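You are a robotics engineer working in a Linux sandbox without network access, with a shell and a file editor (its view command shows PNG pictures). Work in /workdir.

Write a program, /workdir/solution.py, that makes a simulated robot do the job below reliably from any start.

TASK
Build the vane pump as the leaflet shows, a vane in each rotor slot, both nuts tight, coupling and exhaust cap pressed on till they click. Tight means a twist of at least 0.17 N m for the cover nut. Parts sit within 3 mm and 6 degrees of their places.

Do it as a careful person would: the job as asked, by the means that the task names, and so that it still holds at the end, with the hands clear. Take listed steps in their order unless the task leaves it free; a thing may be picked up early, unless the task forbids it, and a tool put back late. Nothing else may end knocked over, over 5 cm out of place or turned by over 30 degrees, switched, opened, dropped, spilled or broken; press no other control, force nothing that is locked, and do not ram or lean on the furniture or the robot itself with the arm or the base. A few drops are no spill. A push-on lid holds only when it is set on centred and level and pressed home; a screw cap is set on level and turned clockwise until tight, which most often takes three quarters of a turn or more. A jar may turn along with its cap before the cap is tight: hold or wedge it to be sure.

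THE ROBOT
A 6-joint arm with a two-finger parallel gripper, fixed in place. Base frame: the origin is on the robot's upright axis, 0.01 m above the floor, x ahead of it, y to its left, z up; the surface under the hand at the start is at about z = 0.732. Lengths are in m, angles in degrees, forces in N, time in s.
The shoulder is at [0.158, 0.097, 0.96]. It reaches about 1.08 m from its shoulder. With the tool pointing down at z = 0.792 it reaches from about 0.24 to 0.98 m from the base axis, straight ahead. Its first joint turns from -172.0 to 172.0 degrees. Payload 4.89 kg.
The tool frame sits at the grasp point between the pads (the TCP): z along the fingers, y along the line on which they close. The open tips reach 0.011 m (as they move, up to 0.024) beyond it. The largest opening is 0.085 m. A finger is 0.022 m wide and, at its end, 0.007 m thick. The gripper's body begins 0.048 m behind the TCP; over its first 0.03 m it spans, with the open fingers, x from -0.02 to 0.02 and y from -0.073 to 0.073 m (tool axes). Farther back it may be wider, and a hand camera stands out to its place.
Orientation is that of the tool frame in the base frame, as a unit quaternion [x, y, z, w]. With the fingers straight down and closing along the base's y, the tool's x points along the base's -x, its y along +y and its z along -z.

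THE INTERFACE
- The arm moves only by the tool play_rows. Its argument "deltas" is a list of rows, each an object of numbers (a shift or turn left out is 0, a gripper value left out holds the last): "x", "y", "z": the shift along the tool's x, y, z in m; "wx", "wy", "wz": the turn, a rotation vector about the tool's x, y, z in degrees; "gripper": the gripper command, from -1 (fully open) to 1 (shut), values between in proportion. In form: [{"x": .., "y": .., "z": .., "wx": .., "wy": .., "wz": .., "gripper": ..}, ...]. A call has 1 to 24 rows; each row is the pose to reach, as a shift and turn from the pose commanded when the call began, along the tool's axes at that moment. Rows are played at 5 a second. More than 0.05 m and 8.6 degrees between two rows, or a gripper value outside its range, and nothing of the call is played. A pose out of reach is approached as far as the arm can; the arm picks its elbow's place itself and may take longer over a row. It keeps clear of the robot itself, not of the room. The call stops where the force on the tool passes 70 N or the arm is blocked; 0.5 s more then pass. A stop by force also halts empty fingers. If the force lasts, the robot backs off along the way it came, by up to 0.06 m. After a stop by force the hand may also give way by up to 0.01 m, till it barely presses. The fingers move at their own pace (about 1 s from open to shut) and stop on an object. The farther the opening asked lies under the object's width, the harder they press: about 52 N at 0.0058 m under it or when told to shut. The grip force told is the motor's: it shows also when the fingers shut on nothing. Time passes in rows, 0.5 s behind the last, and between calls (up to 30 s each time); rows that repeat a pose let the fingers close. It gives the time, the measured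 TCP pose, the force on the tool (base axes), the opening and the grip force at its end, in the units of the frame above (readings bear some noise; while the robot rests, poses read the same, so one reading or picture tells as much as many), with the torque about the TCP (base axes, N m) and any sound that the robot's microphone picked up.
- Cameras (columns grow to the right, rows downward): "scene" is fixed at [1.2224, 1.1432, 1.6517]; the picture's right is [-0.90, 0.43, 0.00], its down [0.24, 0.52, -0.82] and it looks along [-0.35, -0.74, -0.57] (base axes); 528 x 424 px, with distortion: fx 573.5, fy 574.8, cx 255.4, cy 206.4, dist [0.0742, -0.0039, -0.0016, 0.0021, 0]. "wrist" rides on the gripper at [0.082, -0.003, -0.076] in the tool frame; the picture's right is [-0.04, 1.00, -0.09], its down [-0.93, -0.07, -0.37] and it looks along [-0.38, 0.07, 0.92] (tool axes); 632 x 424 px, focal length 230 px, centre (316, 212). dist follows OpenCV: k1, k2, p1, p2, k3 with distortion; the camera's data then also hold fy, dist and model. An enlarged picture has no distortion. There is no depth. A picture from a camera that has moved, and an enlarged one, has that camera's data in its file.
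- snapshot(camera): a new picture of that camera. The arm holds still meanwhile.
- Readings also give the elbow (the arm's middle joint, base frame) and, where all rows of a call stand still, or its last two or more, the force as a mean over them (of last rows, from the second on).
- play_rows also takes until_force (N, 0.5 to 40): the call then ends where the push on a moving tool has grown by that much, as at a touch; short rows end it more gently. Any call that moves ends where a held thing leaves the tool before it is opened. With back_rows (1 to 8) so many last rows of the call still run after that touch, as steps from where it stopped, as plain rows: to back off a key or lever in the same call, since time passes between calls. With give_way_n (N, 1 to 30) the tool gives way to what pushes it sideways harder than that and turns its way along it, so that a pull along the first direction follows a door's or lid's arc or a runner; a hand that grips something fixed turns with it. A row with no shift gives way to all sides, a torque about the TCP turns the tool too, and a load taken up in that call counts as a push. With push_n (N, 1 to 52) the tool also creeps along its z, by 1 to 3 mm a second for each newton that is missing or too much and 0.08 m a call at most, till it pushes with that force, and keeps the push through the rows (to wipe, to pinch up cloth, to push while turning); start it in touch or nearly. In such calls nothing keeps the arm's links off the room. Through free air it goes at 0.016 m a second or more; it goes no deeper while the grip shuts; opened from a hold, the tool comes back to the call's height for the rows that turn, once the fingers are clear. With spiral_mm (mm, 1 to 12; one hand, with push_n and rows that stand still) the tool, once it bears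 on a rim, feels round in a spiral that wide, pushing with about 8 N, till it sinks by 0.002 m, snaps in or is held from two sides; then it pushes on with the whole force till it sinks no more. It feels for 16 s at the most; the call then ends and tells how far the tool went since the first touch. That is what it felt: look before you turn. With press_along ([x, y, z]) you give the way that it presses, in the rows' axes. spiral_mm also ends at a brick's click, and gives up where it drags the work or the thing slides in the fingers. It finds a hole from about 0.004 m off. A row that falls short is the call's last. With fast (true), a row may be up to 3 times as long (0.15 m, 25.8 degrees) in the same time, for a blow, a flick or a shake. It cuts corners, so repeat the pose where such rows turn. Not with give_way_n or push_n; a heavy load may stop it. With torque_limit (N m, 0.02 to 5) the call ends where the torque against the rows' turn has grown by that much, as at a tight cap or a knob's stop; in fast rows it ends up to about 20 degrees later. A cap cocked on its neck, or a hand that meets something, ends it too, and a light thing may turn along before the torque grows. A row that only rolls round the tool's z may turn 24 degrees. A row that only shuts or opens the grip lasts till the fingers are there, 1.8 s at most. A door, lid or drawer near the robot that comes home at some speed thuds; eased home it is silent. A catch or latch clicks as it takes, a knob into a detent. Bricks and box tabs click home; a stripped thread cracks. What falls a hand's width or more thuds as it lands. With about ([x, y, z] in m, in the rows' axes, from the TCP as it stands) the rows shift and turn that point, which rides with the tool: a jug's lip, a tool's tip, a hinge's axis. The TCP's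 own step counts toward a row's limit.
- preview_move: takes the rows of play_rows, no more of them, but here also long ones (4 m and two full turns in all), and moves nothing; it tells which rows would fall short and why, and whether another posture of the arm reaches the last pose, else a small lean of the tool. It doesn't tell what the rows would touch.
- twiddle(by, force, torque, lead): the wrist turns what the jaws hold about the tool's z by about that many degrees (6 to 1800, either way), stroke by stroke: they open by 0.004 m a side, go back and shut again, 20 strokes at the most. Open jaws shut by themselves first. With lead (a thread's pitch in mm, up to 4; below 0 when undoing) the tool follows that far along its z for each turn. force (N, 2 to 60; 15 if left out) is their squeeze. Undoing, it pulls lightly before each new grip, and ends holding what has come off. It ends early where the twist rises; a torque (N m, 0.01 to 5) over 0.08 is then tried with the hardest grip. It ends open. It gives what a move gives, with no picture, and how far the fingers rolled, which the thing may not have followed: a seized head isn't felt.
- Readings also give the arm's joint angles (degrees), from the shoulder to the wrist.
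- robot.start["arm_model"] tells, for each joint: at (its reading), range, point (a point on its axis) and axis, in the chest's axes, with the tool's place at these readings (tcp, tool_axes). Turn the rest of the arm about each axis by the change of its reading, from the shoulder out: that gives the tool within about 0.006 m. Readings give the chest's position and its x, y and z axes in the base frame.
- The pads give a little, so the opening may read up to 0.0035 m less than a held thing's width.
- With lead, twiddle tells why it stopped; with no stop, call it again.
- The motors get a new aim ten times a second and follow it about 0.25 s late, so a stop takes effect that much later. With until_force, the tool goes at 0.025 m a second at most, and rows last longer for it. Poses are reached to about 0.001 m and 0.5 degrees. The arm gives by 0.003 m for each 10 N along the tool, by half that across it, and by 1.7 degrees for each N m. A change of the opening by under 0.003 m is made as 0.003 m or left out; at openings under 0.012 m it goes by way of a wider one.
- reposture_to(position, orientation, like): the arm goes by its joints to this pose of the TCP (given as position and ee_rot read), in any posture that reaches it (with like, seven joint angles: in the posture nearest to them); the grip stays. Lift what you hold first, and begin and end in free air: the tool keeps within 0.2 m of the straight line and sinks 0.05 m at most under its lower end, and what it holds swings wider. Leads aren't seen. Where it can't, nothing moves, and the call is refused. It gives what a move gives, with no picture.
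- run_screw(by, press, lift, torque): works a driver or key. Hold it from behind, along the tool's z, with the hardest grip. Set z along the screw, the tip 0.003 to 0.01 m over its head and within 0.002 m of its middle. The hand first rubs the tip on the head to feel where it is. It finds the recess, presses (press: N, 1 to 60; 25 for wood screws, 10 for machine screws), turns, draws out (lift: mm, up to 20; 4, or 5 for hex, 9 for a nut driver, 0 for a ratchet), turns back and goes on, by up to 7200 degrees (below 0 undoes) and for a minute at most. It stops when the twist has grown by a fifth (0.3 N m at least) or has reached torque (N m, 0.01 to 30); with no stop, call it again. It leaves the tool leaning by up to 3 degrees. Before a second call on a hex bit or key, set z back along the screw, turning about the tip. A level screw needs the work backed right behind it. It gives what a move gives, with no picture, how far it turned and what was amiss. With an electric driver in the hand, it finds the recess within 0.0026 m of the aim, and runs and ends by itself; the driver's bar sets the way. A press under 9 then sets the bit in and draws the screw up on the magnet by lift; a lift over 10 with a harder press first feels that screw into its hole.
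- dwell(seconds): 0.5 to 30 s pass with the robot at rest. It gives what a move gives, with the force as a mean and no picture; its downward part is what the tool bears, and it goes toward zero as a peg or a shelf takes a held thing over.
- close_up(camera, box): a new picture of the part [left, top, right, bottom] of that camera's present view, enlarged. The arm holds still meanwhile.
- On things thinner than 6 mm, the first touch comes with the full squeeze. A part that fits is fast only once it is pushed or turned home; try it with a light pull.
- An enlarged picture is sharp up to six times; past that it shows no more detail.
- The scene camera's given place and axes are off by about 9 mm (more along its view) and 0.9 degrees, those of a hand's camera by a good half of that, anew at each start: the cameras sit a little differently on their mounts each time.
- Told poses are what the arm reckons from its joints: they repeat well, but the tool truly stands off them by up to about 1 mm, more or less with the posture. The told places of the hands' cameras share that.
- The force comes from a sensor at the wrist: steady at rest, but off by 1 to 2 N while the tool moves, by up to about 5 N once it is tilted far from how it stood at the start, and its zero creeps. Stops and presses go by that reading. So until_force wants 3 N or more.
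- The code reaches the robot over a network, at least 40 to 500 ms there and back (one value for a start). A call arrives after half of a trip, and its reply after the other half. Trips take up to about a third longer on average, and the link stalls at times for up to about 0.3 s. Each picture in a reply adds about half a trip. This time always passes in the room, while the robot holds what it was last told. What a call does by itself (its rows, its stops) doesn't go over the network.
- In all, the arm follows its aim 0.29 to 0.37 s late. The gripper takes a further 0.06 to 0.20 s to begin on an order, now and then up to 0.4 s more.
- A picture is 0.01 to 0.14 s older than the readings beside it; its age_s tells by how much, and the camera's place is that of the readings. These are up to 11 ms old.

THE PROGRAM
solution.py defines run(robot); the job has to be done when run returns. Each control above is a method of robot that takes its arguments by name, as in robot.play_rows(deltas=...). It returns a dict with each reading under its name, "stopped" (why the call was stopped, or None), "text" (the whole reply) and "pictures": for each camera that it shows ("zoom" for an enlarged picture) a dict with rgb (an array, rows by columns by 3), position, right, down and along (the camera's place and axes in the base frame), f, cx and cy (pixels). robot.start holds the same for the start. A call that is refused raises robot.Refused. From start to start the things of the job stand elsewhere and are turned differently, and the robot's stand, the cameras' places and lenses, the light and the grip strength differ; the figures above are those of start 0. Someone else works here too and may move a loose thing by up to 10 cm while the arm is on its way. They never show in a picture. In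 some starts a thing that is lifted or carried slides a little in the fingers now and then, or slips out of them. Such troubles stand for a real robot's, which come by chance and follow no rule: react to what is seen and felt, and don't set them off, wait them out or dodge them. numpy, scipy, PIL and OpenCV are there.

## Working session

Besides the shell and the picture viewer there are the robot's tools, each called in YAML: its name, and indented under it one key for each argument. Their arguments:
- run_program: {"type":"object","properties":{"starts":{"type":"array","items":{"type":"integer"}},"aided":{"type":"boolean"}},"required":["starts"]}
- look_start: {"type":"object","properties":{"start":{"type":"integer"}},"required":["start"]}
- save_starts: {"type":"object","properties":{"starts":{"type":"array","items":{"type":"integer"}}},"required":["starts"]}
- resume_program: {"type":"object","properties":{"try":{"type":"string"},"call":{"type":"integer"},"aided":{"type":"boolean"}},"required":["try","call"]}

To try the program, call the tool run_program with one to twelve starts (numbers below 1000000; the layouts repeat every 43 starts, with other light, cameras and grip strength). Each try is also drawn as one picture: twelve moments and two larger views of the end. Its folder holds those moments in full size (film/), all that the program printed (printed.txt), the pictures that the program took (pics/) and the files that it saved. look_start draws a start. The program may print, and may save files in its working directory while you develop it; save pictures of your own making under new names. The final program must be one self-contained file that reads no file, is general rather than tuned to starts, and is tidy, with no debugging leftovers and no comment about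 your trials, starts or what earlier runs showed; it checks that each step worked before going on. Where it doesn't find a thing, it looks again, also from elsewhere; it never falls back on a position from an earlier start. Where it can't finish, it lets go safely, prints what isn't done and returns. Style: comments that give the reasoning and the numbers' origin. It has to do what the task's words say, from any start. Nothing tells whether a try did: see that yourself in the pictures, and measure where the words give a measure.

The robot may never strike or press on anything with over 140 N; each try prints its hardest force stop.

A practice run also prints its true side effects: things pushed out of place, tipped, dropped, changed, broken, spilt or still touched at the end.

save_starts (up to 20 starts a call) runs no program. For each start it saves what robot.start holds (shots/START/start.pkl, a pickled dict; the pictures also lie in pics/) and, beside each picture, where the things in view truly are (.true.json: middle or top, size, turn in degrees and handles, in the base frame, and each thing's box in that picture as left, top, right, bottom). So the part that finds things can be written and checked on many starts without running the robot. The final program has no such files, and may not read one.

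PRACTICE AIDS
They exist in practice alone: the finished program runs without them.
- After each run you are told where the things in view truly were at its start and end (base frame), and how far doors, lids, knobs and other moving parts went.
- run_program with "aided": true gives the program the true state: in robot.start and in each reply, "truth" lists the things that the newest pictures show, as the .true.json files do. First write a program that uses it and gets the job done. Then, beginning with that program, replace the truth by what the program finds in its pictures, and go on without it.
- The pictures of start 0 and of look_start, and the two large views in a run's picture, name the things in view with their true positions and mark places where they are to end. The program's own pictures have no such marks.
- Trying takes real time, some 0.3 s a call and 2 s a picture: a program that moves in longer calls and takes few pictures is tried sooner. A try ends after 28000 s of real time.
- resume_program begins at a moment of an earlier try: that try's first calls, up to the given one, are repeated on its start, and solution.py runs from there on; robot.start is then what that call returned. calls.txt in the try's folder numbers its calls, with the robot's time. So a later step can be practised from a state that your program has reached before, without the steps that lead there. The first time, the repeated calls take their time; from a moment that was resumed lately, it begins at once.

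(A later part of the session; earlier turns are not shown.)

```bash
cd /workdir && cat dev/c_vision.py
```

```text
# ------------------------------------------------------------------ vision

def ramp(value, zero, one):
    return np.clip((value - zero) / (one - zero), 0, 1)


class Palette:
    """Tells the parts' colours under this room's light, with the pump's grey deck as the white reference."""

    def __init__(self, views, pump):
        def median_along(loop):
            points = apply(pump, along_loop(loop, 5)[0] * MM)
            return np.median(np.vstack([view.colour_at(points)[view.sees(points, body)] for view in views]), 0)

        body = pump_shape(1.0).at(pump)
        table = median_along(rectangle(PLATE_X + 20, PLATE_Y + 20, 0))
        self.white = self.tint(median_along(rectangle(25, 20, DECK)))
        self.table, self.brightness = self.tint(table) - self.white, table.max()

    @staticmethod
    def tint(rgb):
        """Red and blue against green as log ratios, which shade and exposure hardly change."""
        return np.log((rgb[..., ::2] + 6) / (rgb[..., 1:2] + 6))

    def __call__(self, rgb):
        """How far pixels are of each colour, from 0 to 1. The limits lie between the parts' measured tints."""
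        tint = self.tint(rgb) - self.white
        (red, blue), (redder, bluer) = np.moveaxis(tint, -1, 0), np.moveaxis(tint - self.table, -1, 0)
        tan, light = max(norm(self.table), 0.08), rgb.max(-1) / self.brightness
        lit = ramp(light, 0.08, 0.16)
        return {"blue": ramp(red, -0.25, -0.45) * ramp(blue, 0.15, 0.35) * lit,
                "green": ramp(red, -0.2, -0.4) * ramp(blue, 0.0, -0.2) * lit,
                "grey": ramp(tint @ self.table / tan ** 2, 0.75, 0.5) * ramp(np.hypot(red, blue), 0.35, 0.2) * lit,
                "brass": ramp(red, -0.15, 0.0) * ramp(red, 0.65, 0.45) * ramp(bluer, -0.15, -0.35) * lit,
                "brown": ramp(redder, 0.17, 0.35) * ramp(red, 1.6, 1.25) * lit,
                "red": ramp(red, 0.8, 1.1) * lit,
                "dark": ramp(light, 0.55, 0.35),
                "table": ramp(np.hypot(redder, bluer) / tan, 0.6, 0.4) * lit}


class View:
    """A pinhole camera, the fingers that stand in its way, and its picture if it has taken one."""

    def __init__(self, T, f, centre, size, fingers=()):
        self.pose = self.told = T
        self.f, self.centre, self.size, self.fingers = f, np.asarray(centre, float), np.asarray(size), list(fingers)
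        self.image = self.palette = None

    @classmethod
    def of(cls, picture, mount_error=np.eye(4), fingers=(), palette=None):
        u, _, vt = np.linalg.svd(np.stack([picture["right"], picture["down"], picture["along"]], 1))
        # cx and cy count from the picture's corner, array indices from the first pixel's middle.
        view = cls(pose(picture["position"], u @ vt), picture["f"], [picture["cx"] - 0.5, picture["cy"] - 0.5],
                   np.shape(picture["rgb"])[1::-1], fingers)
        view.pose, view.palette = view.told @ mount_error, palette
        view.image = cv2.GaussianBlur(np.asarray(picture["rgb"], np.float32), (0, 0), 0.8)     # against grain
        return view

    @property
    def eye(self):
        return self.pose[:3, 3]

    def project(self, points):
        q = (np.asarray(points) - self.eye) @ self.pose[:3, :3]
        return q[..., :2] / np.maximum(q[..., 2:], 1e-3) * self.f + self.centre

    def ray(self, pixel):
        return self.pose[:3, :3] @ np.r_[(pixel - self.centre) / self.f, 1]

    def pixel_size(self, point):
        return max((point - self.eye) @ self.pose[:3, 2], 0.02) / self.f

    def frames(self, points):
        uv = self.project(points)
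        return ((uv > 2) & (uv < self.size - 3)).all(-1)

    def sees(self, points, blockers=()):
        seen, sight = self.frames(points), unit(points - self.eye)
        for solid in self.fingers + list(blockers):
            way = solid.middle - self.eye
            near = seen & ((sight @ way) ** 2 > way @ way - solid.radius ** 2)
            if near.any():
                seen[near] = ~solid.hides(self.eye, points[near])
        return seen

    def sample(self, uv):
        uv = np.clip(uv, -1, self.size).astype(np.float32)
        return cv2.remap(self.image, uv[..., 0], uv[..., 1], cv2.INTER_LINEAR, borderMode=cv2.BORDER_REPLICATE)

    def colour_at(self, points):
        return self.sample(self.project(points)[None])[0]

    def plan(self, T, half, step):
        """The picture laid on the xy plane of T (columns along x, rows along y), and each cell's point."""
        nx, ny = np.round(np.broadcast_to(half, 2) / step)
        x, y = np.meshgrid(np.arange(-nx, nx + 1) * step, np.arange(-ny, ny + 1) * step)
        points = apply(T, np.stack([x, y, 0 * x], -1))
        return self.sample(self.project(points)), points

    def match_edges(self, points, directions, reach):
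        """Looks up to reach pixels across each model edge for a like-directed edge in the picture.

        Returns the pixels found, the edges' normals and which were found.
        """
        uv = self.project(points)
        along = unit(self.project(points + directions * 1e-4) - uv)
        normal = along[:, ::-1] * [1, -1]
        steps = np.arange(-reach - 2, reach + 3)
        line = uv[:, None] + normal[:, None] * steps[:, None]
        before, after = self.sample(line - along[:, None]), self.sample(line + along[:, None])
        profile = (before + after) / 2
        across = norm(profile[:, 2:] - profile[:, :-2], axis=2)
        sideways = norm(after - before, axis=2)[:, 2:-2]
        left, here, right = across[:, :-2], across[:, 1:-1], across[:, 2:]
        # Grain leaves steps of about 4 grey levels after smoothing.
        peak = (here >= left) & (here >= right) & (here > 9) & (here > 1.5 * sideways)
        merit = peak * np.sqrt(here) * np.exp(-0.5 * (steps[2:-2] / reach) ** 2)
        k = np.arange(len(uv)), merit.argmax(1)
        fraction = 0.5 * (left[k] - right[k]) / np.minimum(left[k] - 2 * here[k] + right[k], -1e-6)
        offset = steps[k[1] + 2] + np.clip(fraction, -1, 1)
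        return uv + normal * offset[:, None], normal, peak[k]


def blueness(rgb):
    """From 0 for the table, under any colour cast, to 1 for the pump's plate."""
    return ramp((rgb[..., 2] - rgb[..., 0]) / (rgb[..., 2] + rgb[..., 0] + 20), 0.05, 0.35)


def find_plate(view, around, half, step, yaws, scales=(1.0,)):
    """The best match of the blue rim that shows round the pump's body: (score, middle, yaw, scale)."""
    best = (-1.0, around, 0.0, 1.0)
    for yaw in yaws:
        image, points = view.plan(level(around, yaw), half, step)
        blue = blueness(image) * view.frames(points)
        for scale in scales:
            mm = np.abs(np.arange(-int(0.1 / step), int(0.1 / step) + 1)) * step / scale / MM
            outside = np.maximum(mm[None] - PLATE_X, mm[:, None] - PLATE_Y)
            rim, table, deck = (outside < 0) & (outside > -14), (outside > 0) & (outside < 14), outside < -40
            kernel = rim / rim.sum() - table / table.sum() - deck / deck.sum()
            score = cv2.filter2D(blue, -1, kernel, borderType=cv2.BORDER_CONSTANT)
            k = np.unravel_index(score.argmax(), score.shape)
            if score[k] > best[0]:
                best = (score[k], points[k], yaw, scale)
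    return best


def find_bolt(view, around):
    """The pixel of a pale 10 mm bolt head on the blue plate within 14 mm of a point, or None."""
    step = 0.4 * MM
    image, points = view.plan(level(around), 0.022, step)
    red = image[..., 0]
    mm = np.hypot(*np.mgrid[-20:21, -20:21]) * step / MM
    head, plate = mm < 4, (mm > 6) & (mm < 7.5)
    surround = (cv2.dilate(red, plate.astype(np.uint8)) + cv2.filter2D(red, -1, plate / plate.sum())) / 2
    contrast = cv2.filter2D(red, -1, head / head.sum()) - surround
    contrast[(norm(points - around, axis=2) > 0.014) | ~view.frames(points)] = 0
    k = np.unravel_index(contrast.argmax(), contrast.shape)
    return view.project(points[k]) if contrast[k] > 25 else None


def calibrate(views, pump, scale):
    """Solves the camera's mount error, the pump's pose and the kit's scale from views of the bare pump.

    The bolt heads give a first solution, all sharp edges the final one.
    Returns those three and the share of edge points that fit within a pixel.
    """
    def unpack(x):
        error = pose(x[:3] * MM, turn(x[3:6]))
        for view in views:
            view.pose = view.told @ error
        return error, pump @ level(x[6:9] * MM, x[9]), scale + x[10] / 100

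    def bolt_misses(x):
        _, T, s = unpack(x)
        return np.concatenate([view.project(apply(T, bolt * s)) - uv for view, bolt, uv in bolts] + [x / 20])

    def edge_misses(x):
        _, T, s = unpack(x)
        return np.concatenate([((view.project(apply(T, points * s)) - uv) * normal).sum(1)[found]
                               for view, points, uv, normal, found in matches])

    bolts = [(view, bolt, find_bolt(view, apply(pump, bolt * scale))) for view in views for bolt in BOLTS * MM]
    bolts = [bolt for bolt in bolts if bolt[2] is not None]
    x = np.zeros(11)
    for pixels in (10.0, 1.0):
        x = least_squares(bolt_misses, x, loss="cauchy", f_scale=pixels).x
    for reach in (6, 4, 3, 2):
        _, T, s = unpack(x)
        shape, matches = pump_shape(s), []
        for view in views:
            points, directions = shape.edges(view, T)
            if len(points):
                matches.append((view, apply(inv(T), points) / s, *view.match_edges(points, directions, reach)))
        x = least_squares(edge_misses, x, loss="cauchy", f_scale=0.6, max_nfev=15).x
    return (*unpack(x), (np.abs(edge_misses(x)) < 1).sum() / sum(len(match[1]) for match in matches))


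def fit(views, shape, T, spread, reach, blockers=(), axes=np.eye(3)):
    """Moves a model till its edges lie on those of the views. Returns its pose and the share that do.

    spread: how far it may be off T along and about the given axes (3 in mm, 3 in degrees).
    reach: how far from its edges the search begins.
    """
    spread = np.asarray(spread, float) + 1e-4
    middle, start, x, share = apply(T, shape.middle), T, np.zeros(6), 0.0
    for narrowing in (1, 1, 0.7, 0.5, 0.35, 0.25, 0.15, 0.1, 0.1):
        normal_matrix, pull, on_edge = np.diag(spread ** -2), -x / spread ** 2, [False]
        for view in views:
            points, directions = shape.edges(view, T, blockers)
            if len(points) < 6:
                continue
            pixel = view.pixel_size(middle)
            pixels = int(max(2, reach * narrowing / pixel))
            uv, normal, found = view.match_edges(points, directions, pixels)
            here = view.project(points)
            miss = ((uv - here) * normal).sum(1)
            per_mm = np.stack([((view.project(points + 0.01 * MM * axis) - here) * normal).sum(1) / 0.01
                               for axis in axes.T], 1)
            lever = (points - apply(T, shape.middle)) @ axes / MM
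            J = np.c_[per_mm, np.radians(np.cross(lever, per_mm))]
            # Neighbouring points err together, so each counts as good to 3 pixels only.
            weight = found / (1 + (miss / (0.35 * pixels)) ** 2) / 3 ** 2
            normal_matrix += J.T @ (J * weight[:, None])
            pull += J.T @ (weight * miss)
            on_edge += list(found & (np.abs(miss) < max(1.2, 0.25 * MM / pixel)))
        x += np.linalg.solve(normal_matrix, pull)
        T, share = shifted(turned(start, axes @ x[3:], middle), axes @ x[:3] * MM), np.mean(on_edge)
    return T, share


def colour_match(view, shape, T, blockers=()):
    """How far the model's visible spots have their colours: the mean of its worst and its main colour."""
    solids, shares = shape.at(T) + list(blockers), []
    for colour, points in shape.spots:
        points = apply(T, points)
        points = points[view.sees(points, solids)]
        if len(points):
            shares.append(view.palette(view.colour_at(points))[colour].mean())
    return (shares[0] + min(shares)) / 2 if shares else 0.0


def slide(view, shape, starts, half, blockers=()):
    """Slides the model level from each start pose, up to half each way, over edge and colour maps.

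    Returns (score, pose) of each start's best place, best first.
    """
    top = apply(starts[0], shape.middle)
    top[2] = apply(starts[0], shape.corners)[:, 2].max()
    step = max(0.7 * view.pixel_size(top), shape.radius / 25)
    image, cells = view.plan(level(top), half + shape.radius + 1.5 * shape.height, step)
    image = cv2.GaussianBlur(image, (0, 0), 0.8)
    gy, gx = np.gradient(image, axis=(0, 1))
    slopes = np.stack([norm(gx * np.sin(a) - gy * np.cos(a), axis=2) for a in np.radians(np.arange(8) * 22.5)])
    # Near 1 on an edge that runs along each of 8 directions, whatever its contrast.
    edge_maps = np.maximum(slopes - np.roll(slopes, 4, 0), 0) / (slopes + 8)
    colour_maps = view.palette(image)
    n = int(half / step)

    def mean_over(maps, points):
        corners = np.clip(np.round((on_plane(points) - cells[0, 0, :2]) / step) - n, 0, len(image) - 2 * n - 1)
        return sum(m[j:j + 2 * n + 1, i:i + 2 * n + 1] for m, (i, j) in zip(maps, corners.astype(int))) / len(points)

    def on_plane(points):
        sight = points - view.eye
        return view.eye[:2] + sight[:, :2] * (top[2] - view.eye[2]) / sight[:, 2:]

    results = []
    for T in starts:
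        points, directions = shape.edges(view, T, blockers)
        solids, shares = shape.at(T) + list(blockers), []
        for colour, spots in shape.spots:
            spots = apply(T, spots)
            spots = spots[view.sees(spots, solids)]
            if len(spots):
                shares.append(mean_over(itertools.repeat(colour_maps[colour]), spots))
        if len(points) < 8 or not shares:
            continue
        kinds = np.round(bearing((on_plane(points + directions * MM) - on_plane(points)).T) / 22.5).astype(int) % 8
        score = mean_over([edge_maps[k] for k in kinds], points) * (0.2 + shares[0] + np.min(shares, 0))
        j, i = np.unravel_index(score.argmax(), score.shape)
        results.append((score[j, i], shifted(T, np.array([i - n, j - n, 0]) * step)))
    return sorted(results, key=lambda result: -result[0])


def locate(view, shape, starts, half, blockers=()):
    """The best resting pose near the starts, as (quality from 0 to 1, pose)."""
    best = (0.0, starts[0])
    for _, T in slide(view, shape, starts, half, blockers)[:3]:
        T, share = fit([view], shape, T, (2, 2, 0, 0, 0, 5), max(1.5 * MM, shape.radius / 20), blockers)
        quality = share * colour_match(view, shape, T, blockers)
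        if quality > best[0]:
            best = (quality, T)
    return best


def triangulate(views, shape, starts, half, blockers, tilt):
    """Like locate, but two views also give the height, and a tilt of about that many degrees."""
    poses = [locate(view, shape, starts, half, blockers)[1] for view in views]
    middles = [apply(T, shape.middle) for T in poses]
    # Either sight line's sideways drift for each unit of height.
    drifts = [(view.eye - middle) / (view.eye - middle)[2] for view, middle in zip(views, middles)]
    apart = drifts[0] - drifts[1]
    rise = np.clip((middles[1] - middles[0]) @ apart / (apart @ apart + 1e-3), -0.012, 0.012)
    best = (0.0, starts[0])
    for T in [starts[0]] + [shifted(T, drift * by) for T, drift in zip(poses, drifts) for by in (0, rise)]:
        T, share = fit(views, shape, T, (2, 2, 2, tilt, tilt, 5), max(1.5 * MM, shape.radius / 20), blockers)
        quality = share * np.mean([colour_match(view, shape, T, blockers) for view in views])
        if quality > best[0]:
            best = (quality, T)
    return best


def find_leaflet(view, pump, side):
    """A tent-shaped solid round the leaflet stand on one side (+1 or -1 along the pump's x).

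    The stands' near edges run roughly along x behind the pump. Such an edge is the
    first long straight line at which the table's colour gives way to white card.
    """
    step, best = 2 * MM, (-1.0,)
    for yaw in range(-20, 21):
        frame = pump @ level([side * 0.26, 0.14, 0.002], yaw)
        image, cells = view.plan(frame, (0.34, 0.11), step)
        image = cv2.GaussianBlur(image, (0, 0), 1.0)
        paleness = np.log((2 * image[..., 2] + 12) / (image[..., 0] + image[..., 1] + 12))
        edge = ramp(paleness[4:] - paleness[:-4], 0.02, 0.12) * view.frames(cells[2:-2])
        middle = edge.shape[1] // 2
        score = edge[:, middle - 60:middle + 60].mean(1) * np.linspace(1, 0.7, len(edge))
        row = score.argmax()
        if score[row] > best[0]:
            best = (score[row], frame, cells[row + 2], edge[max(row - 1, 0):row + 2].max(0))
    score, frame, line, edge = best
    if score < 0.2:
        return None
    # Its ends: where the running sum of edge against no edge is lowest and highest.
    total = np.cumsum(edge - 0.25)
    (left, y, _), (right, _, _) = apply(inv(frame), line[[total[:middle].argmin(), middle + total[middle:].argmax()]])
    # A stand is 0.39 to 0.46 long, up to 0.21 deep and 0.29 high, its ridge over the middle.
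    missing = max(0.0, 0.38 - (right - left)) + 0.005
    return Solid([[x, y + dy, z] for x in (left - missing, right + missing)
                  for dy, z in ((0, -0.002), (0.1, 0.29), (0.21, -0.002))]).at(frame)
```

```bash
cd /workdir && cat dev/d_arm.py
```

```text
# --------------------------------------------------------------------- arm

SHOULDER = np.array([0.06, 0.0, 0.96])      # where the first two axes meet; link lengths from arm_model
UPPER_ARM, FOREARM = 0.425, 0.392
LONGEST_STRETCH = UPPER_ARM + FOREARM - 0.008
FULL_OPENING = 0.085


def tool_axes(heading, lean=(0, 0, 0)):
    """Fingers down with the camera's side toward the heading, then leaned by a turn vector."""
    return turn(lean) @ turn(UP * heading) @ np.diag([1.0, -1.0, -1.0])


def heading_and_lean(T):
    lean = swing(-UP, T[:3, 2])
    return bearing(turn(-lean) @ T[:3, 0]), lean


class Posture:
    """The arm's elbow-up inverse kinematics for a tool pose."""

    def __init__(self, T):
        wrist = T[:3, 3] - 0.242 * T[:3, 2] - SHOULDER
        self.pan = bearing(wrist) - np.degrees(np.arcsin(min(1.0, 0.1333 / norm(wrist[:2]))))
        left = toward(self.pan + 90)
        outward = unit(np.cross(T[:3, 2], left))
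        end = wrist - 0.0997 * outward - 0.1333 * left
        self.roll = bearing([-outward @ T[:3, 0], outward @ T[:3, 1]])
        self.stretch = norm(end)
        along = (self.stretch ** 2 + UPPER_ARM ** 2 - FOREARM ** 2) / (2 * self.stretch)
        elbow = unit(end) * along + np.cross(unit(end), left) * np.sqrt(max(UPPER_ARM ** 2 - along ** 2, 0))
        self.links = SHOULDER + np.vstack([np.linspace(wrist, end + 0.1333 * left, 3),
                                           end + 0.07 * left, np.linspace(end, elbow, 8)])
        # The last joint stops at 175 degrees; a wrist folded in or an elbow thrown back meets the robot's body.
        self.possible = (0.185 < self.stretch <= LONGEST_STRETCH and abs(self.roll) < 171
                         and elbow @ toward(self.pan) > -0.07)


def within_reach(T):
    """The pose, drawn toward the robot as far as it takes."""
    while Posture(T).stretch > LONGEST_STRETCH:
        T = shifted(T, -0.005 * toward(bearing(T[:3, 3] - SHOULDER)))
    return T


def tip_reach(opening):
    """How far the fingertips lie beyond the TCP: they swing on 57 mm links, from 11 to 24 mm."""
    return np.sqrt(0.057 ** 2 - (opening / 2 - 0.006) ** 2) - 0.0327


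class Hand:
    """The gripper at one opening in mm, as boxes in the tool frame, measured in pictures of it."""

    def __init__(self, opening):
        tip = tip_reach(opening * MM) / MM
        # Corners, spacing of the test points, and the gap that they like to keep, in mm.
        boxes = [(block(half, thick / 2, tip - upper, tip - lower, 0, side * (opening + thick) / 2), spacing, gap)
                 for half, thick, lower, upper, spacing, gap in
                 ((11, 6.7, 0, 38, 2.5, 2.5), (7.5, 12.5, 5.5, 38, 2.5, 2.5), (14, 30, 38, 70, 5, 6))
                 for side in (-1, 1)]
        boxes += [(block(19, 74, -90, -48), 12, 15), (block(36, 36, -290, -90), 18, 20),     # knuckles, body
                  (block(13, 20, -118, -80, -45), 10, 15), (block(35, 14, -115, -78, 66), 10, 15)]   # plug, camera
        skins = [self.skin(corners, spacing) for corners, spacing, _ in boxes]
        self.points = np.vstack(skins) * MM
        self.gaps = np.repeat([gap for *_, gap in boxes], [len(skin) for skin in skins]) * MM
        self.solids = [Solid(corners * MM) for corners, *_ in boxes[:7]]    # those that the camera sees

    @staticmethod
    def skin(corners, spacing):
        low, high = corners.min(0), corners.max(0)
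        ticks = [np.linspace(a, b, int(np.ceil((b - a) / spacing)) + 1) for a, b in zip(low, high)]
        grid = np.stack(np.meshgrid(*ticks), -1).reshape(-1, 3)
        return grid[((grid == low) | (grid == high)).any(1)]

    @staticmethod
    @functools.lru_cache(maxsize=None)
    def in_half_mm(count):
        return Hand(count / 2)

    @staticmethod
    def at(opening):
        return Hand.in_half_mm(round(2 * opening / MM))


class Arm:
    """The robot's controls and latest readings, and the part in its fingers."""

    def __init__(self, robot):
        self.robot, self.sounds = robot, []
        self.note(robot.start)
        self.lens = View.of(robot.start["pictures"]["wrist"])
        self.mount, self.mount_error = inv(self.pose) @ self.lens.told, np.eye(4)
        self.palette = None
        self.held = None        # a Thing, with its pose in the tool frame

    def note(self, reply):
        self.aim = self.pose = pose(reply["position"], Rotation.from_quat(reply["ee_rot"]).as_matrix())
        self.opening, self.push, self.twist = reply["grip_width"], reply["contact_force"][2], reply["moment"][2]
        self.sounds += [line for line in reply["text"].splitlines() if line.startswith("heard")]
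        return reply

    def play(self, poses, opening=None, **options):
        """Plays tool poses as rows. Returns whether a stop that was asked for ended the call."""
        rows = []
        for T in poses:
            step = inv(self.aim) @ T
            rows.append(dict(zip(("x", "y", "z", "wx", "wy", "wz"),
                                 np.r_[step[:3, 3], turn_vector(step[:3, :3])].round(6).tolist())))
            if opening is not None:
                rows[-1]["gripper"] = float(np.clip(1 - 2 * opening / FULL_OPENING, -1, 1))
        reply = self.note(self.robot.play_rows(deltas=rows, **options))
        stopped = reply["stopped"] or ""
        if self.held and ("left the tool" in stopped or self.opening < 2 * MM):
            held, self.held = self.held, None
            raise Lost(f"the {held.kind} slipped out of the fingers", apply(self.pose, held.middle))
        if stopped and "as was asked" not in stopped and "push_n" not in options:
            raise Trouble(stopped)
        # Rows count from the commanded pose. The arm scatters round that by 0.3 mm, so a
        # small miss corrects the estimate of it by a third only.
        miss = self.pose[:3, 3] - poses[-1][:3, 3]
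        if not stopped and norm(miss) < 1.5 * MM:
            skew = turn_vector(self.pose[:3, :3] @ poses[-1][:3, :3].T)
            self.aim = pose(poses[-1][:3, 3] + miss / 3, turn(skew / 3) @ poses[-1][:3, :3])
        if "out of reach" in reply["text"] and norm(miss) > 3 * MM:
            raise Trouble("the arm fell short of a pose")
        return bool(stopped)

    @staticmethod
    def line(start, goal, step):
        """Poses along a straight line, turning the way round that the last joint's range allows."""
        (heading, lean), (last_heading, last_lean) = heading_and_lean(start), heading_and_lean(goal)
        a, b = Posture(start), Posture(goal)
        by_joints = (b.pan - a.pan) - (b.roll - a.roll)
        spin = by_joints + wrap(last_heading - heading - by_joints)
        way = goal[:3, 3] - start[:3, 3]
        rows = int(max(norm(way) / step, (abs(spin) + norm(last_lean - lean)) / 8)) + 1
        return [pose(start[:3, 3] + way * t, tool_axes(heading + spin * t, lean + (last_lean - lean) * t))
                for t in [*np.arange(1, rows) / rows, 1 - 0.3 / rows, 1, 1]]    # eased out

    def move(self, goal, opening=None, step=0.035, **options):
        while True:
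            poses = self.line(self.aim, goal, step)
            touched = self.play(poses[:24], opening, **options)
            if touched or len(poses) <= 24:
                return touched

    def feel(self, goal, force):
        """Goes slowly toward a pose. Returns whether it met that force on the way."""
        return self.move(goal, step=4 * MM, until_force=force)

    def settle(self, goal):
        """Comes down on a pose in short steps, which takes the sideways miss to about 0.3 mm."""
        for above in (3, 2, 1, 0):
            self.move(shifted(goal, UP * above * MM), step=0.01)
            if norm((self.pose - goal)[:2, 3]) < 0.3 * MM:
                break

    def grip(self, opening):
        self.play([self.aim], opening)

    def camera(self, T):
        return View(T @ self.mount @ self.mount_error, self.lens.f, self.lens.centre, self.lens.size, self.fingers(T))

    def view(self, picture):
        return View.of(picture, self.mount_error, self.fingers(self.pose), self.palette)

    def snapshot(self):
        return self.view(self.robot.snapshot(camera="wrist")["pictures"]["wrist"])

    def close_up(self, points):
        """The largest enlargement, up to the sharp six times, that shows these points."""
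        size = self.lens.size
        uv = np.clip(self.camera(self.pose).project(points), 0, size)
        half = np.clip((np.ptp(uv, axis=0) / size).max(), 1 / 6, 1) * size / 2
        middle = np.clip((uv.min(0) + uv.max(0)) / 2, half, size - half)
        box = np.round(np.r_[middle - half, middle + half]).astype(int).tolist()
        return self.view(self.robot.close_up(camera="wrist", box=box)["pictures"]["zoom"])

    def fingers(self, T):
        return [solid.at(T) for solid in Hand.at(self.opening).solids]
```

```bash
cd /workdir && cat dev/e_bench.py
```

```text
# ------------------------------------------------------------------- bench

# What the kit holds: how many, the period of a thing's looks about its axis (0: round),
# and the turns from upright in which it may lie after a fall.
UPRIGHT, SIDE, UPSIDE_DOWN = (0, 0, 0), (90, 0, 0), (180, 0, 0)
Kind = namedtuple("Kind", "count period falls")
KINDS = {"cover": Kind(1, 360, [UPSIDE_DOWN]), "stator": Kind(1, 180, []), "holder": Kind(1, 180, []),
         "rotor": Kind(1, 90, [SIDE]), "strainer": Kind(1, 0, [SIDE, (72, 0, 0), UPSIDE_DOWN]),
         "nut": Kind(2, 0, [SIDE, UPSIDE_DOWN]), "coupling": Kind(1, 0, [SIDE, UPSIDE_DOWN]),
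         "cap": Kind(1, 0, [SIDE, UPSIDE_DOWN]), "vane": Kind(4, 180, [SIDE, (0, 90, 0)])}
BROAD = 0.04            # only pump body, stator, cover and the holder's plate have a larger radius
EASY_REACH = (0.45, 0.86)       # the hand points straight down from 0.3 to 0.92 off the shoulder's axis
TABLE_ALLOWANCE = 1.8 * MM      # the table's height is known to 0.3 mm, so fingertips may come this much closer to it
OVERVIEW = 0.44         # a camera this high keeps the hand above the leaflet stands


class Thing:
    def __init__(self, kind, shape, T, quality=1.0):
        self.kind, self.shape, self.quality = kind, shape, quality
        self.put(T)

    def put(self, T):
        self.pose, self.solids, self.middle = T, self.shape.at(T), apply(T, self.shape.middle)
        self.foot = apply(T, self.shape.corners)[:, 2].min()

    def covers(self, point):
        return any(solid.gap(point[None])[0] < 2 * MM for solid in self.solids)


def around(point, radius):
    """Points on a ball, to frame a picture with."""
    return point + np.vstack([np.roll(ring(radius, 0, sides=12), k, 1) for k in range(3)])


def blank(image, view, solids):
    for solid in solids:
        hull = cv2.convexHull(np.clip(view.project(solid.corners), -9999, 9999).round().astype(np.int32))
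        cv2.fillConvexPoly(image, hull, 0)
        cv2.polylines(image, [hull], True, 0, 3)


def table_top(like_table):
    """A mask of the table with all that is on it: the convex hull of the large patches of its colour."""
    patches = cv2.morphologyEx(np.uint8(cv2.blur(like_table, (3, 3)) > 0.5), cv2.MORPH_OPEN, np.ones((7, 7)))
    outlines = [outline for outline in cv2.findContours(patches, cv2.RETR_EXTERNAL, cv2.CHAIN_APPROX_SIMPLE)[0]
                if cv2.contourArea(outline) > 0.03 * patches.size]
    if not outlines:
        return np.ones_like(patches)
    return cv2.fillConvexPoly(np.zeros_like(patches), cv2.convexHull(np.vstack(outlines)), 1)


class Bench:
    """What stands on the table, as far as it has been seen, and the arm's ways among it."""

    def __init__(self, arm):
        self.arm = arm
        self.loose, self.fitted, self.leaflets = [], [], []
        self.base = self.shapes = self.scale = self.table = self.front = self.spots = None

    def solids(self, but=None):
        return self.leaflets + [solid for thing in [self.base] + self.fitted + self.loose if thing is not but
                                for solid in thing.solids]

    def blockers(self, point, but=None):
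        """All that may hide a thing at this point.

        The stator's model lacks the bore, so it is sunk a little to show the top of a thing inside it.
        """
        return [solid.at(pose(-UP * 1.2 * MM)) if solid.radius > BROAD and solid.gap(point[None]) < 0 else solid
                for solid in self.solids(but)]

    def supports(self):
        """The broad solids with a flat top that a thing can lie on."""
        return [solid for thing in [self.base] + self.fitted + self.of_kind("holder")
                for solid in thing.solids if solid.radius > BROAD]

    def floor_at(self, point):
        return max([solid.top for solid in self.supports() if solid.gap(np.array([[*point[:2], solid.top - MM]])) < 0],
                   default=self.table)

    def floors_near(self, point):
        """The heights that a thing may lie at, given that edges are known to some millimetres only."""
        return sorted({self.floor_at(p) for p in point + ring(6 * MM, 0, sides=6)})

    def of_kind(self, kind):
        return [thing for thing in self.loose if thing.kind == kind]

    def missing(self, kind):
        return KINDS[kind].count - sum(thing.kind == kind for thing in self.loose + self.fitted)

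    # ---- moving

    def room(self, T, opening, but=None, margin=0.0, load=None):
        """The tightest gap round hand, arm and load, as a share of what each likes to keep (1 at most)."""
        posture, hand = Posture(T), Hand.at(opening)
        if not posture.possible:
            return -1.0
        extra = np.zeros((0, 3)) if load is None else apply(load.pose, load.shape.outline)
        points = np.vstack([apply(T, np.vstack([hand.points, extra])), posture.links])
        radii = np.r_[np.zeros(len(points) - len(posture.links)), np.full(len(posture.links), 0.06)]
        liked = np.maximum(np.r_[hand.gaps, np.zeros(len(extra)), np.full(len(posture.links), 0.02)], margin)
        least = min(1.0, ((points[:, 2] - radii - self.table + TABLE_ALLOWANCE) / liked).min())
        for solid in self.solids(but):
            near = np.flatnonzero(points[:, 2] - radii - liked < solid.top)
            near = near[norm(points[near] - solid.middle, axis=1) < solid.radius + radii[near] + liked[near]]
            if len(near):
                least = min(least, ((solid.gap(points[near]) - radii[near]) / liked[near]).min())
            if least < 0:
                break
        return least

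    def travel(self, goal, opening=None):
        """Goes up, across and down, as high as it takes to pass everything by 12 mm."""
        arm = self.arm
        widths = [arm.opening] if opening is None else [arm.opening, opening]
        for height in self.table + np.arange(0.06, 0.43, 0.03):
            a, b = (within_reach(shifted(T, UP * max(0.0, height - T[2, 3]))) for T in (arm.aim, goal))
            if all(self.room(T, width, margin=0.012, load=arm.held) >= 1
                   for T in [a] + arm.line(a, b, 0.015)[-2::-1] for width in widths):
                if norm((a - arm.aim)[:3, 3]) > MM:
                    arm.move(a)
                arm.move(b, opening)
                if norm((b - goal)[:3, 3]) > MM:
                    arm.move(goal)
                return
        raise Trouble("there is no clear way for the arm")

    def look_down(self, point, radius, height, heading=None):
        """Brings the camera as nearly over a point as the arm's reach and the room allow."""
        arm, choices = self.arm, []
        rim = point + np.vstack([ring(radius, 0, sides=12), ring(radius / 3, 0, sides=6)])
        for spin, lean, back in itertools.product(range(-150, 181, 30), (0, 20, 40), (0.1, 0.2, 0.3)):
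            side = (self.front if heading is None else heading) + spin
            R = tool_axes(side, -lean * toward(bearing(point) + 90))
            # The camera is tilted toward the fingers, so it sees more from a little way back.
            T = within_reach(pose(point + height * (UP + back * toward(side)) - R @ arm.mount[:3, 3], R))
            camera = arm.camera(T)
            hidden = 1 - camera.sees(rim).mean()
            choices.append((8 * hidden + angle_between(camera.eye - point, UP) / 20 + abs(spin) / 120 + lean / 40, T))
        for _, T in sorted(choices, key=lambda choice: choice[0]):
            if self.room(T, arm.opening, margin=0.012) >= 1:
                return self.travel(T)
        raise Trouble("the camera can't be brought over the place")

    # ---- finding

    def spot_pump(self, aim, direction):
        """Looks for the blue plate from high up. Returns its rough pose, or None."""
        arm, height = self.arm, aim[2] + 0.4
        arm.move(within_reach(shifted(arm.aim, UP * (height - arm.aim[2, 3]))), FULL_OPENING)
        arm.move(pose(0.6 * toward(direction) + height * UP, tool_axes(direction + 180, -15 * toward(direction + 90))))
        _, middle, yaw, _ = find_plate(arm.snapshot(), aim, 0.5, 4 * MM, range(0, 180, 6))
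        R = tool_axes(bearing(middle) + 180)
        over = within_reach(pose(middle + OVERVIEW * UP - R @ arm.mount[:3, 3], R))
        if not Posture(over).possible:
            return None
        arm.move(over)
        view = arm.close_up(middle + ring(0.13, 0))
        yaws = [yaw + quarter + fine for quarter in (0, 90) for fine in np.arange(-7.5, 8, 1.5)]
        score, middle, yaw, _ = find_plate(view, middle, 0.14, MM, yaws, (0.95, 0.975, 1, 1.025, 1.05))
        if score < 0.2:
            return None
        # The plate looks the same both ways round; the brass nipple tells which.
        nipple, palette = pose(np.array([PORT_X, PORT_Y, 48]) * MM), Palette([view], level(middle, yaw))
        return max((level(middle, yaw), level(middle, yaw + 180)),
                   key=lambda T: palette(view.plan(T @ nipple, 8 * MM, MM)[0])["brass"].mean())

    def find_pump(self):
        """Finds the pump's base, and calibrates the hand camera on it."""
        arm, scene = self.arm, self.arm.robot.start["pictures"]["scene"]
        # The fixed camera is aimed at the work. The task's rough table height serves as a first guess.
        eye, along = np.array(scene["position"]), np.array(scene["along"])
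        aim = eye + along * (0.74 - eye[2]) / along[2]
        for aside in (0, 25, -25, 50, -50):
            rough = self.spot_pump(aim, bearing(aim) + aside)
            if rough is None:
                continue
            views = []
            # Turns, heights and leans all differ, so that each of the mount's six errors shows.
            for spin, height, lean in ((0, 0.16, (0, 0)), (-80, 0.16, (0, 0)), (-80, 0.06, (0, 0)), (0, 0.06, (0, 0)),
                                       (80, 0.06, (0, 0)), (80, 0.16, (0, 0)), (0, 0.09, (-20, 0)),
                                       (0, 0.09, (0, 20)), (0, 0.09, (0, -20)), (0, 0.09, (20, 0))):
                R = tool_axes(yaw_of(rough) - 90 + spin, rough[:3, :2] @ lean)
                T = within_reach(pose(apply(rough, [0, -0.03, 0.08]) - R[:, 2] * height, R))
                if Posture(T).possible:
                    arm.move(T)
                    views.append(arm.close_up(apply(rough, np.vstack([block(86, 78, 0, 15), [0, -20, 105]]) * MM)))
            error, T, scale, share = calibrate(views, rough, 1.0)
            if share > 0.5:
                arm.mount_error, arm.palette = error, Palette(views, T)
                self.scale, self.shapes = scale, part_shapes(scale)
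                self.base, self.table, self.front = Thing("base", pump_shape(scale), T), T[2, 3], yaw_of(T) - 90
                return
        raise Trouble("the pump's base was not found")

    def survey(self):
        """Looks over the whole work area: the leaflet stands, the parts and the free table between them."""
        ticks = np.arange(-0.5, 0.5, 0.02)
        grid = apply(self.base.pose, list(itertools.product(ticks, ticks, [3 * MM])))
        bare = np.zeros(len(grid), bool)
        for side in (-1, 0, 1):
            point = apply(self.base.pose, [0.3 * side - 0.03, -0.05, 0])
            for spin in (0, 60 * side, -60 * side):
                self.look_down(point, 0.2, OVERVIEW, self.front + spin)
                view = self.arm.snapshot()
                leaflet = find_leaflet(view, self.base.pose, side) if side else None
                if leaflet or not side:
                    break
            self.leaflets += [leaflet] if leaflet else []
            patches = grid[:, None] + np.vstack([ring(0.03, 0, sides=6), ring(0.07, 0, sides=12)])
            bare |= ((view.palette(view.sample(view.project(patches)))["table"] > 0.5) & view.frames(patches)).all(1)
            self.scan(point, 0.2)
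        # What lies between bare patches and things that stand on the table is table too.
        known = np.vstack([grid[bare]] + [thing.middle + ring(MM, 0, sides=3) for thing in self.loose + [self.base]])
        sides = ConvexHull(known[:, :2]).equations
        inside = bare | ((grid[:, :2] @ sides[:, :2].T + sides[:, 2]).max(1) < -0.03)
        distance = norm((grid - SHOULDER)[:, :2], axis=1)
        self.spots = grid[inside & (distance > EASY_REACH[0]) & (distance < EASY_REACH[1])]

    def search(self, kind, near=None):
        """Looks for a part: first where it was lost, then over the table, then again from other sides."""
        places = [] if near is None else [(np.r_[near[:2], self.table], 0.15, 0.34, None)]
        places += [(apply(self.base.pose, [x, y, 0]), 0.2, OVERVIEW, self.front + spin)
                   for y, spin, xs in ((-0.05, 0, (0.3, 0, -0.35)), (0.08, 90, (-0.45, -0.15, 0.1, 0.38)),
                                       (-0.17, -90, (0.38, 0.1, -0.15, -0.45))) for x in xs]
        known = len(self.of_kind(kind))
        for point, radius, height, heading in places:
            self.look_down(point, radius, height, heading)
            self.scan(point, radius)
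            if len(self.of_kind(kind)) > known:
                return True
        return False

    def scan(self, point, radius):
        """Brings the list of loose things up to date round a point that the camera is over."""
        view = self.arm.close_up(point + rectangle(radius, radius, 0) @ self.base.pose[:3, :3].T)
        for thing in list(self.loose):
            if (view.sees(around(thing.middle, 0.01), self.leaflets + self.base.solids).all()
                    and colour_match(view, thing.shape, thing.pose, self.solids(thing)) < 0.15):
                self.loose.remove(thing)
        maps = view.palette(view.image)
        on_table = table_top(maps["table"])
        body, nipple = self.base.solids, self.base.solids[7:9]
        alike = {"blue": body, "grey": body, "brass": nipple, "brown": nipple}
        for kind in KINDS:
            shape, colour = self.shapes[kind], self.shapes[kind].spots[0][0]
            blobs = np.float32(maps[colour] * on_table)
            blank(blobs, view, view.fingers + self.leaflets + alike.get(colour, []))
            size = int(1.8 * shape.radius / view.pixel_size(point)) | 1
            for _ in range(KINDS[kind].count + 3):
                if self.missing(kind) <= 0 and all(thing.quality > 0.6 for thing in self.of_kind(kind)):
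                    break
                blank(blobs, view, [solid for thing in self.loose + self.fitted for solid in thing.solids
                                    if thing.kind == kind or thing.quality > 0.5
                                    and (solid.radius < BROAD and thing.kind != "holder" or colour == "grey")])
                # A patch of the part's colour and size stands out from what is round it.
                peaks = cv2.blur(blobs, (size, size)) - cv2.blur(blobs, (2 * size + 1, 2 * size + 1)) * 1.5
                row, column = np.unravel_index(peaks.argmax(), peaks.shape)
                if peaks[row, column] < 0.06:
                    break
                if not self.admit(self.examine(kind, view.eye, view.ray([column, row]))):
                    cv2.circle(blobs, (int(column), int(row)), int(0.6 * size), 0, -1)

    @staticmethod
    def turns_of(thing):
        """Its pose in all turns about the vertical that look different, in steps that fit can bridge."""
        span = KINDS[thing.kind].period if abs(thing.pose[2, 2]) > 0.99 else 360
        step = np.degrees(min(0.25, 3.5 * MM / thing.shape.radius))
        return [turned(thing.pose, UP * yaw, thing.middle) for yaw in np.arange(0, max(span, 1), step)]

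    def examine(self, kind, eye, ray):
        """Enlarges what lies along a sight line, and fits a part there in each way that it can rest."""
        shape, falls = self.shapes[kind], [UPRIGHT] + KINDS[kind].falls
        half, best = 5 * MM + shape.radius / 2, None
        for floor in {self.table} | {solid.top for solid in self.supports()}:
            point = eye + ray * (floor + shape.height / 2 - eye[2]) / ray[2]
            if floor not in self.floors_near(point):
                continue
            view = self.arm.close_up(around(point, half + max(shape.radius, shape.height)))
            blockers = [solid for solid in self.solids() if solid.gap(point[None]) > 0]
            for fall in falls:
                starts = self.turns_of(Thing(kind, shape, shape.resting(turn(fall), point, floor)))
                quality, T = locate(view, shape, starts, half, blockers)
                # The less likely readings, fallen or at a doubtful height, have to fit clearly better.
                quality *= 0.85 ** ((fall != UPRIGHT) + 2 * (self.floor_at(apply(T, shape.middle)) != floor))
                if best is None or quality > best.quality:
                    best = Thing(kind, shape, T, quality)
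        return best

    def admit(self, thing):
        """Lists a find, unless better ones explain the same place or make up the kit's count."""
        if thing is None or thing.quality < 0.3:
            return False
        rivals = [other for other in self.loose + self.fitted
                  if (other.covers(thing.middle) or thing.covers(other.middle))
                  and (other.kind == "holder") == (thing.kind == "holder")]
        if self.missing(thing.kind) <= 0 and not any(other.kind == thing.kind for other in rivals):
            rivals.append(min(self.of_kind(thing.kind), key=lambda other: other.quality))
        if any(other.quality >= thing.quality for other in rivals):
            return False
        self.loose = [other for other in self.loose if other not in rivals] + [thing]
        self.loose = [other for other in self.loose       # nothing stands inside the holder
                      if other.kind == "holder" or other.foot > min(self.floors_near(other.middle)) - 3 * MM]
        return thing in self.loose

    def measure(self, thing, T, opening):
        """Goes to a pose just over a part, and measures it and its neighbours from there and from beside it.

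        One view would not do: a vane at the holder's edge looks much the same as one on the table behind it.
        """
        def worth(beside):
            camera = arm.camera(beside)
            sight = camera.eye - thing.middle
            parallax = min(25, angle_between(sight, arm.camera(T).eye - thing.middle))
            return (camera.sees(around(thing.middle, 0.012), self.leaflets + self.base.solids).mean() * parallax
                    - angle_between(sight, UP) / 5 - 100 * (self.room(beside, opening, margin=0.012) < 1))

        arm, views = self.arm, []
        near = [other for other in self.loose if norm(other.middle - thing.middle) < 0.03 and other.kind != "holder"]
        frame = np.vstack([around(other.middle, 8 * MM + max(other.shape.radius, 0.014)) for other in near])
        round_about = [within_reach(shifted(T, 0.04 * UP + 0.08 * toward(side))) for side in range(0, 360, 45)]
        for viewpoint in (max(round_about, key=worth), T):
            self.travel(viewpoint, opening)
            views.append(arm.close_up(frame))
        for other in near:
            blockers, tilt = self.blockers(other.middle, other), 0 if other.pose[2, 2] > 0.99 else 5
            quality, seen = triangulate(views, other.shape, self.turns_of(other), 8 * MM, blockers, tilt)
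            if quality > 0.2:
                other.put(seen)
                # A floor's height is known better than two views can tell it.
                gap = min((floor - other.foot for floor in self.floors_near(other.middle)), key=abs)
                if abs(gap) < 2.5 * MM:
                    other.put(fit(views, other.shape, shifted(seen, UP * gap), (2, 2, 0, 0, 0, 3), MM, blockers)[0])
            elif other is thing:
                self.loose.remove(thing)
                raise Lost(f"the {thing.kind} is not where it was seen", thing.middle)
```

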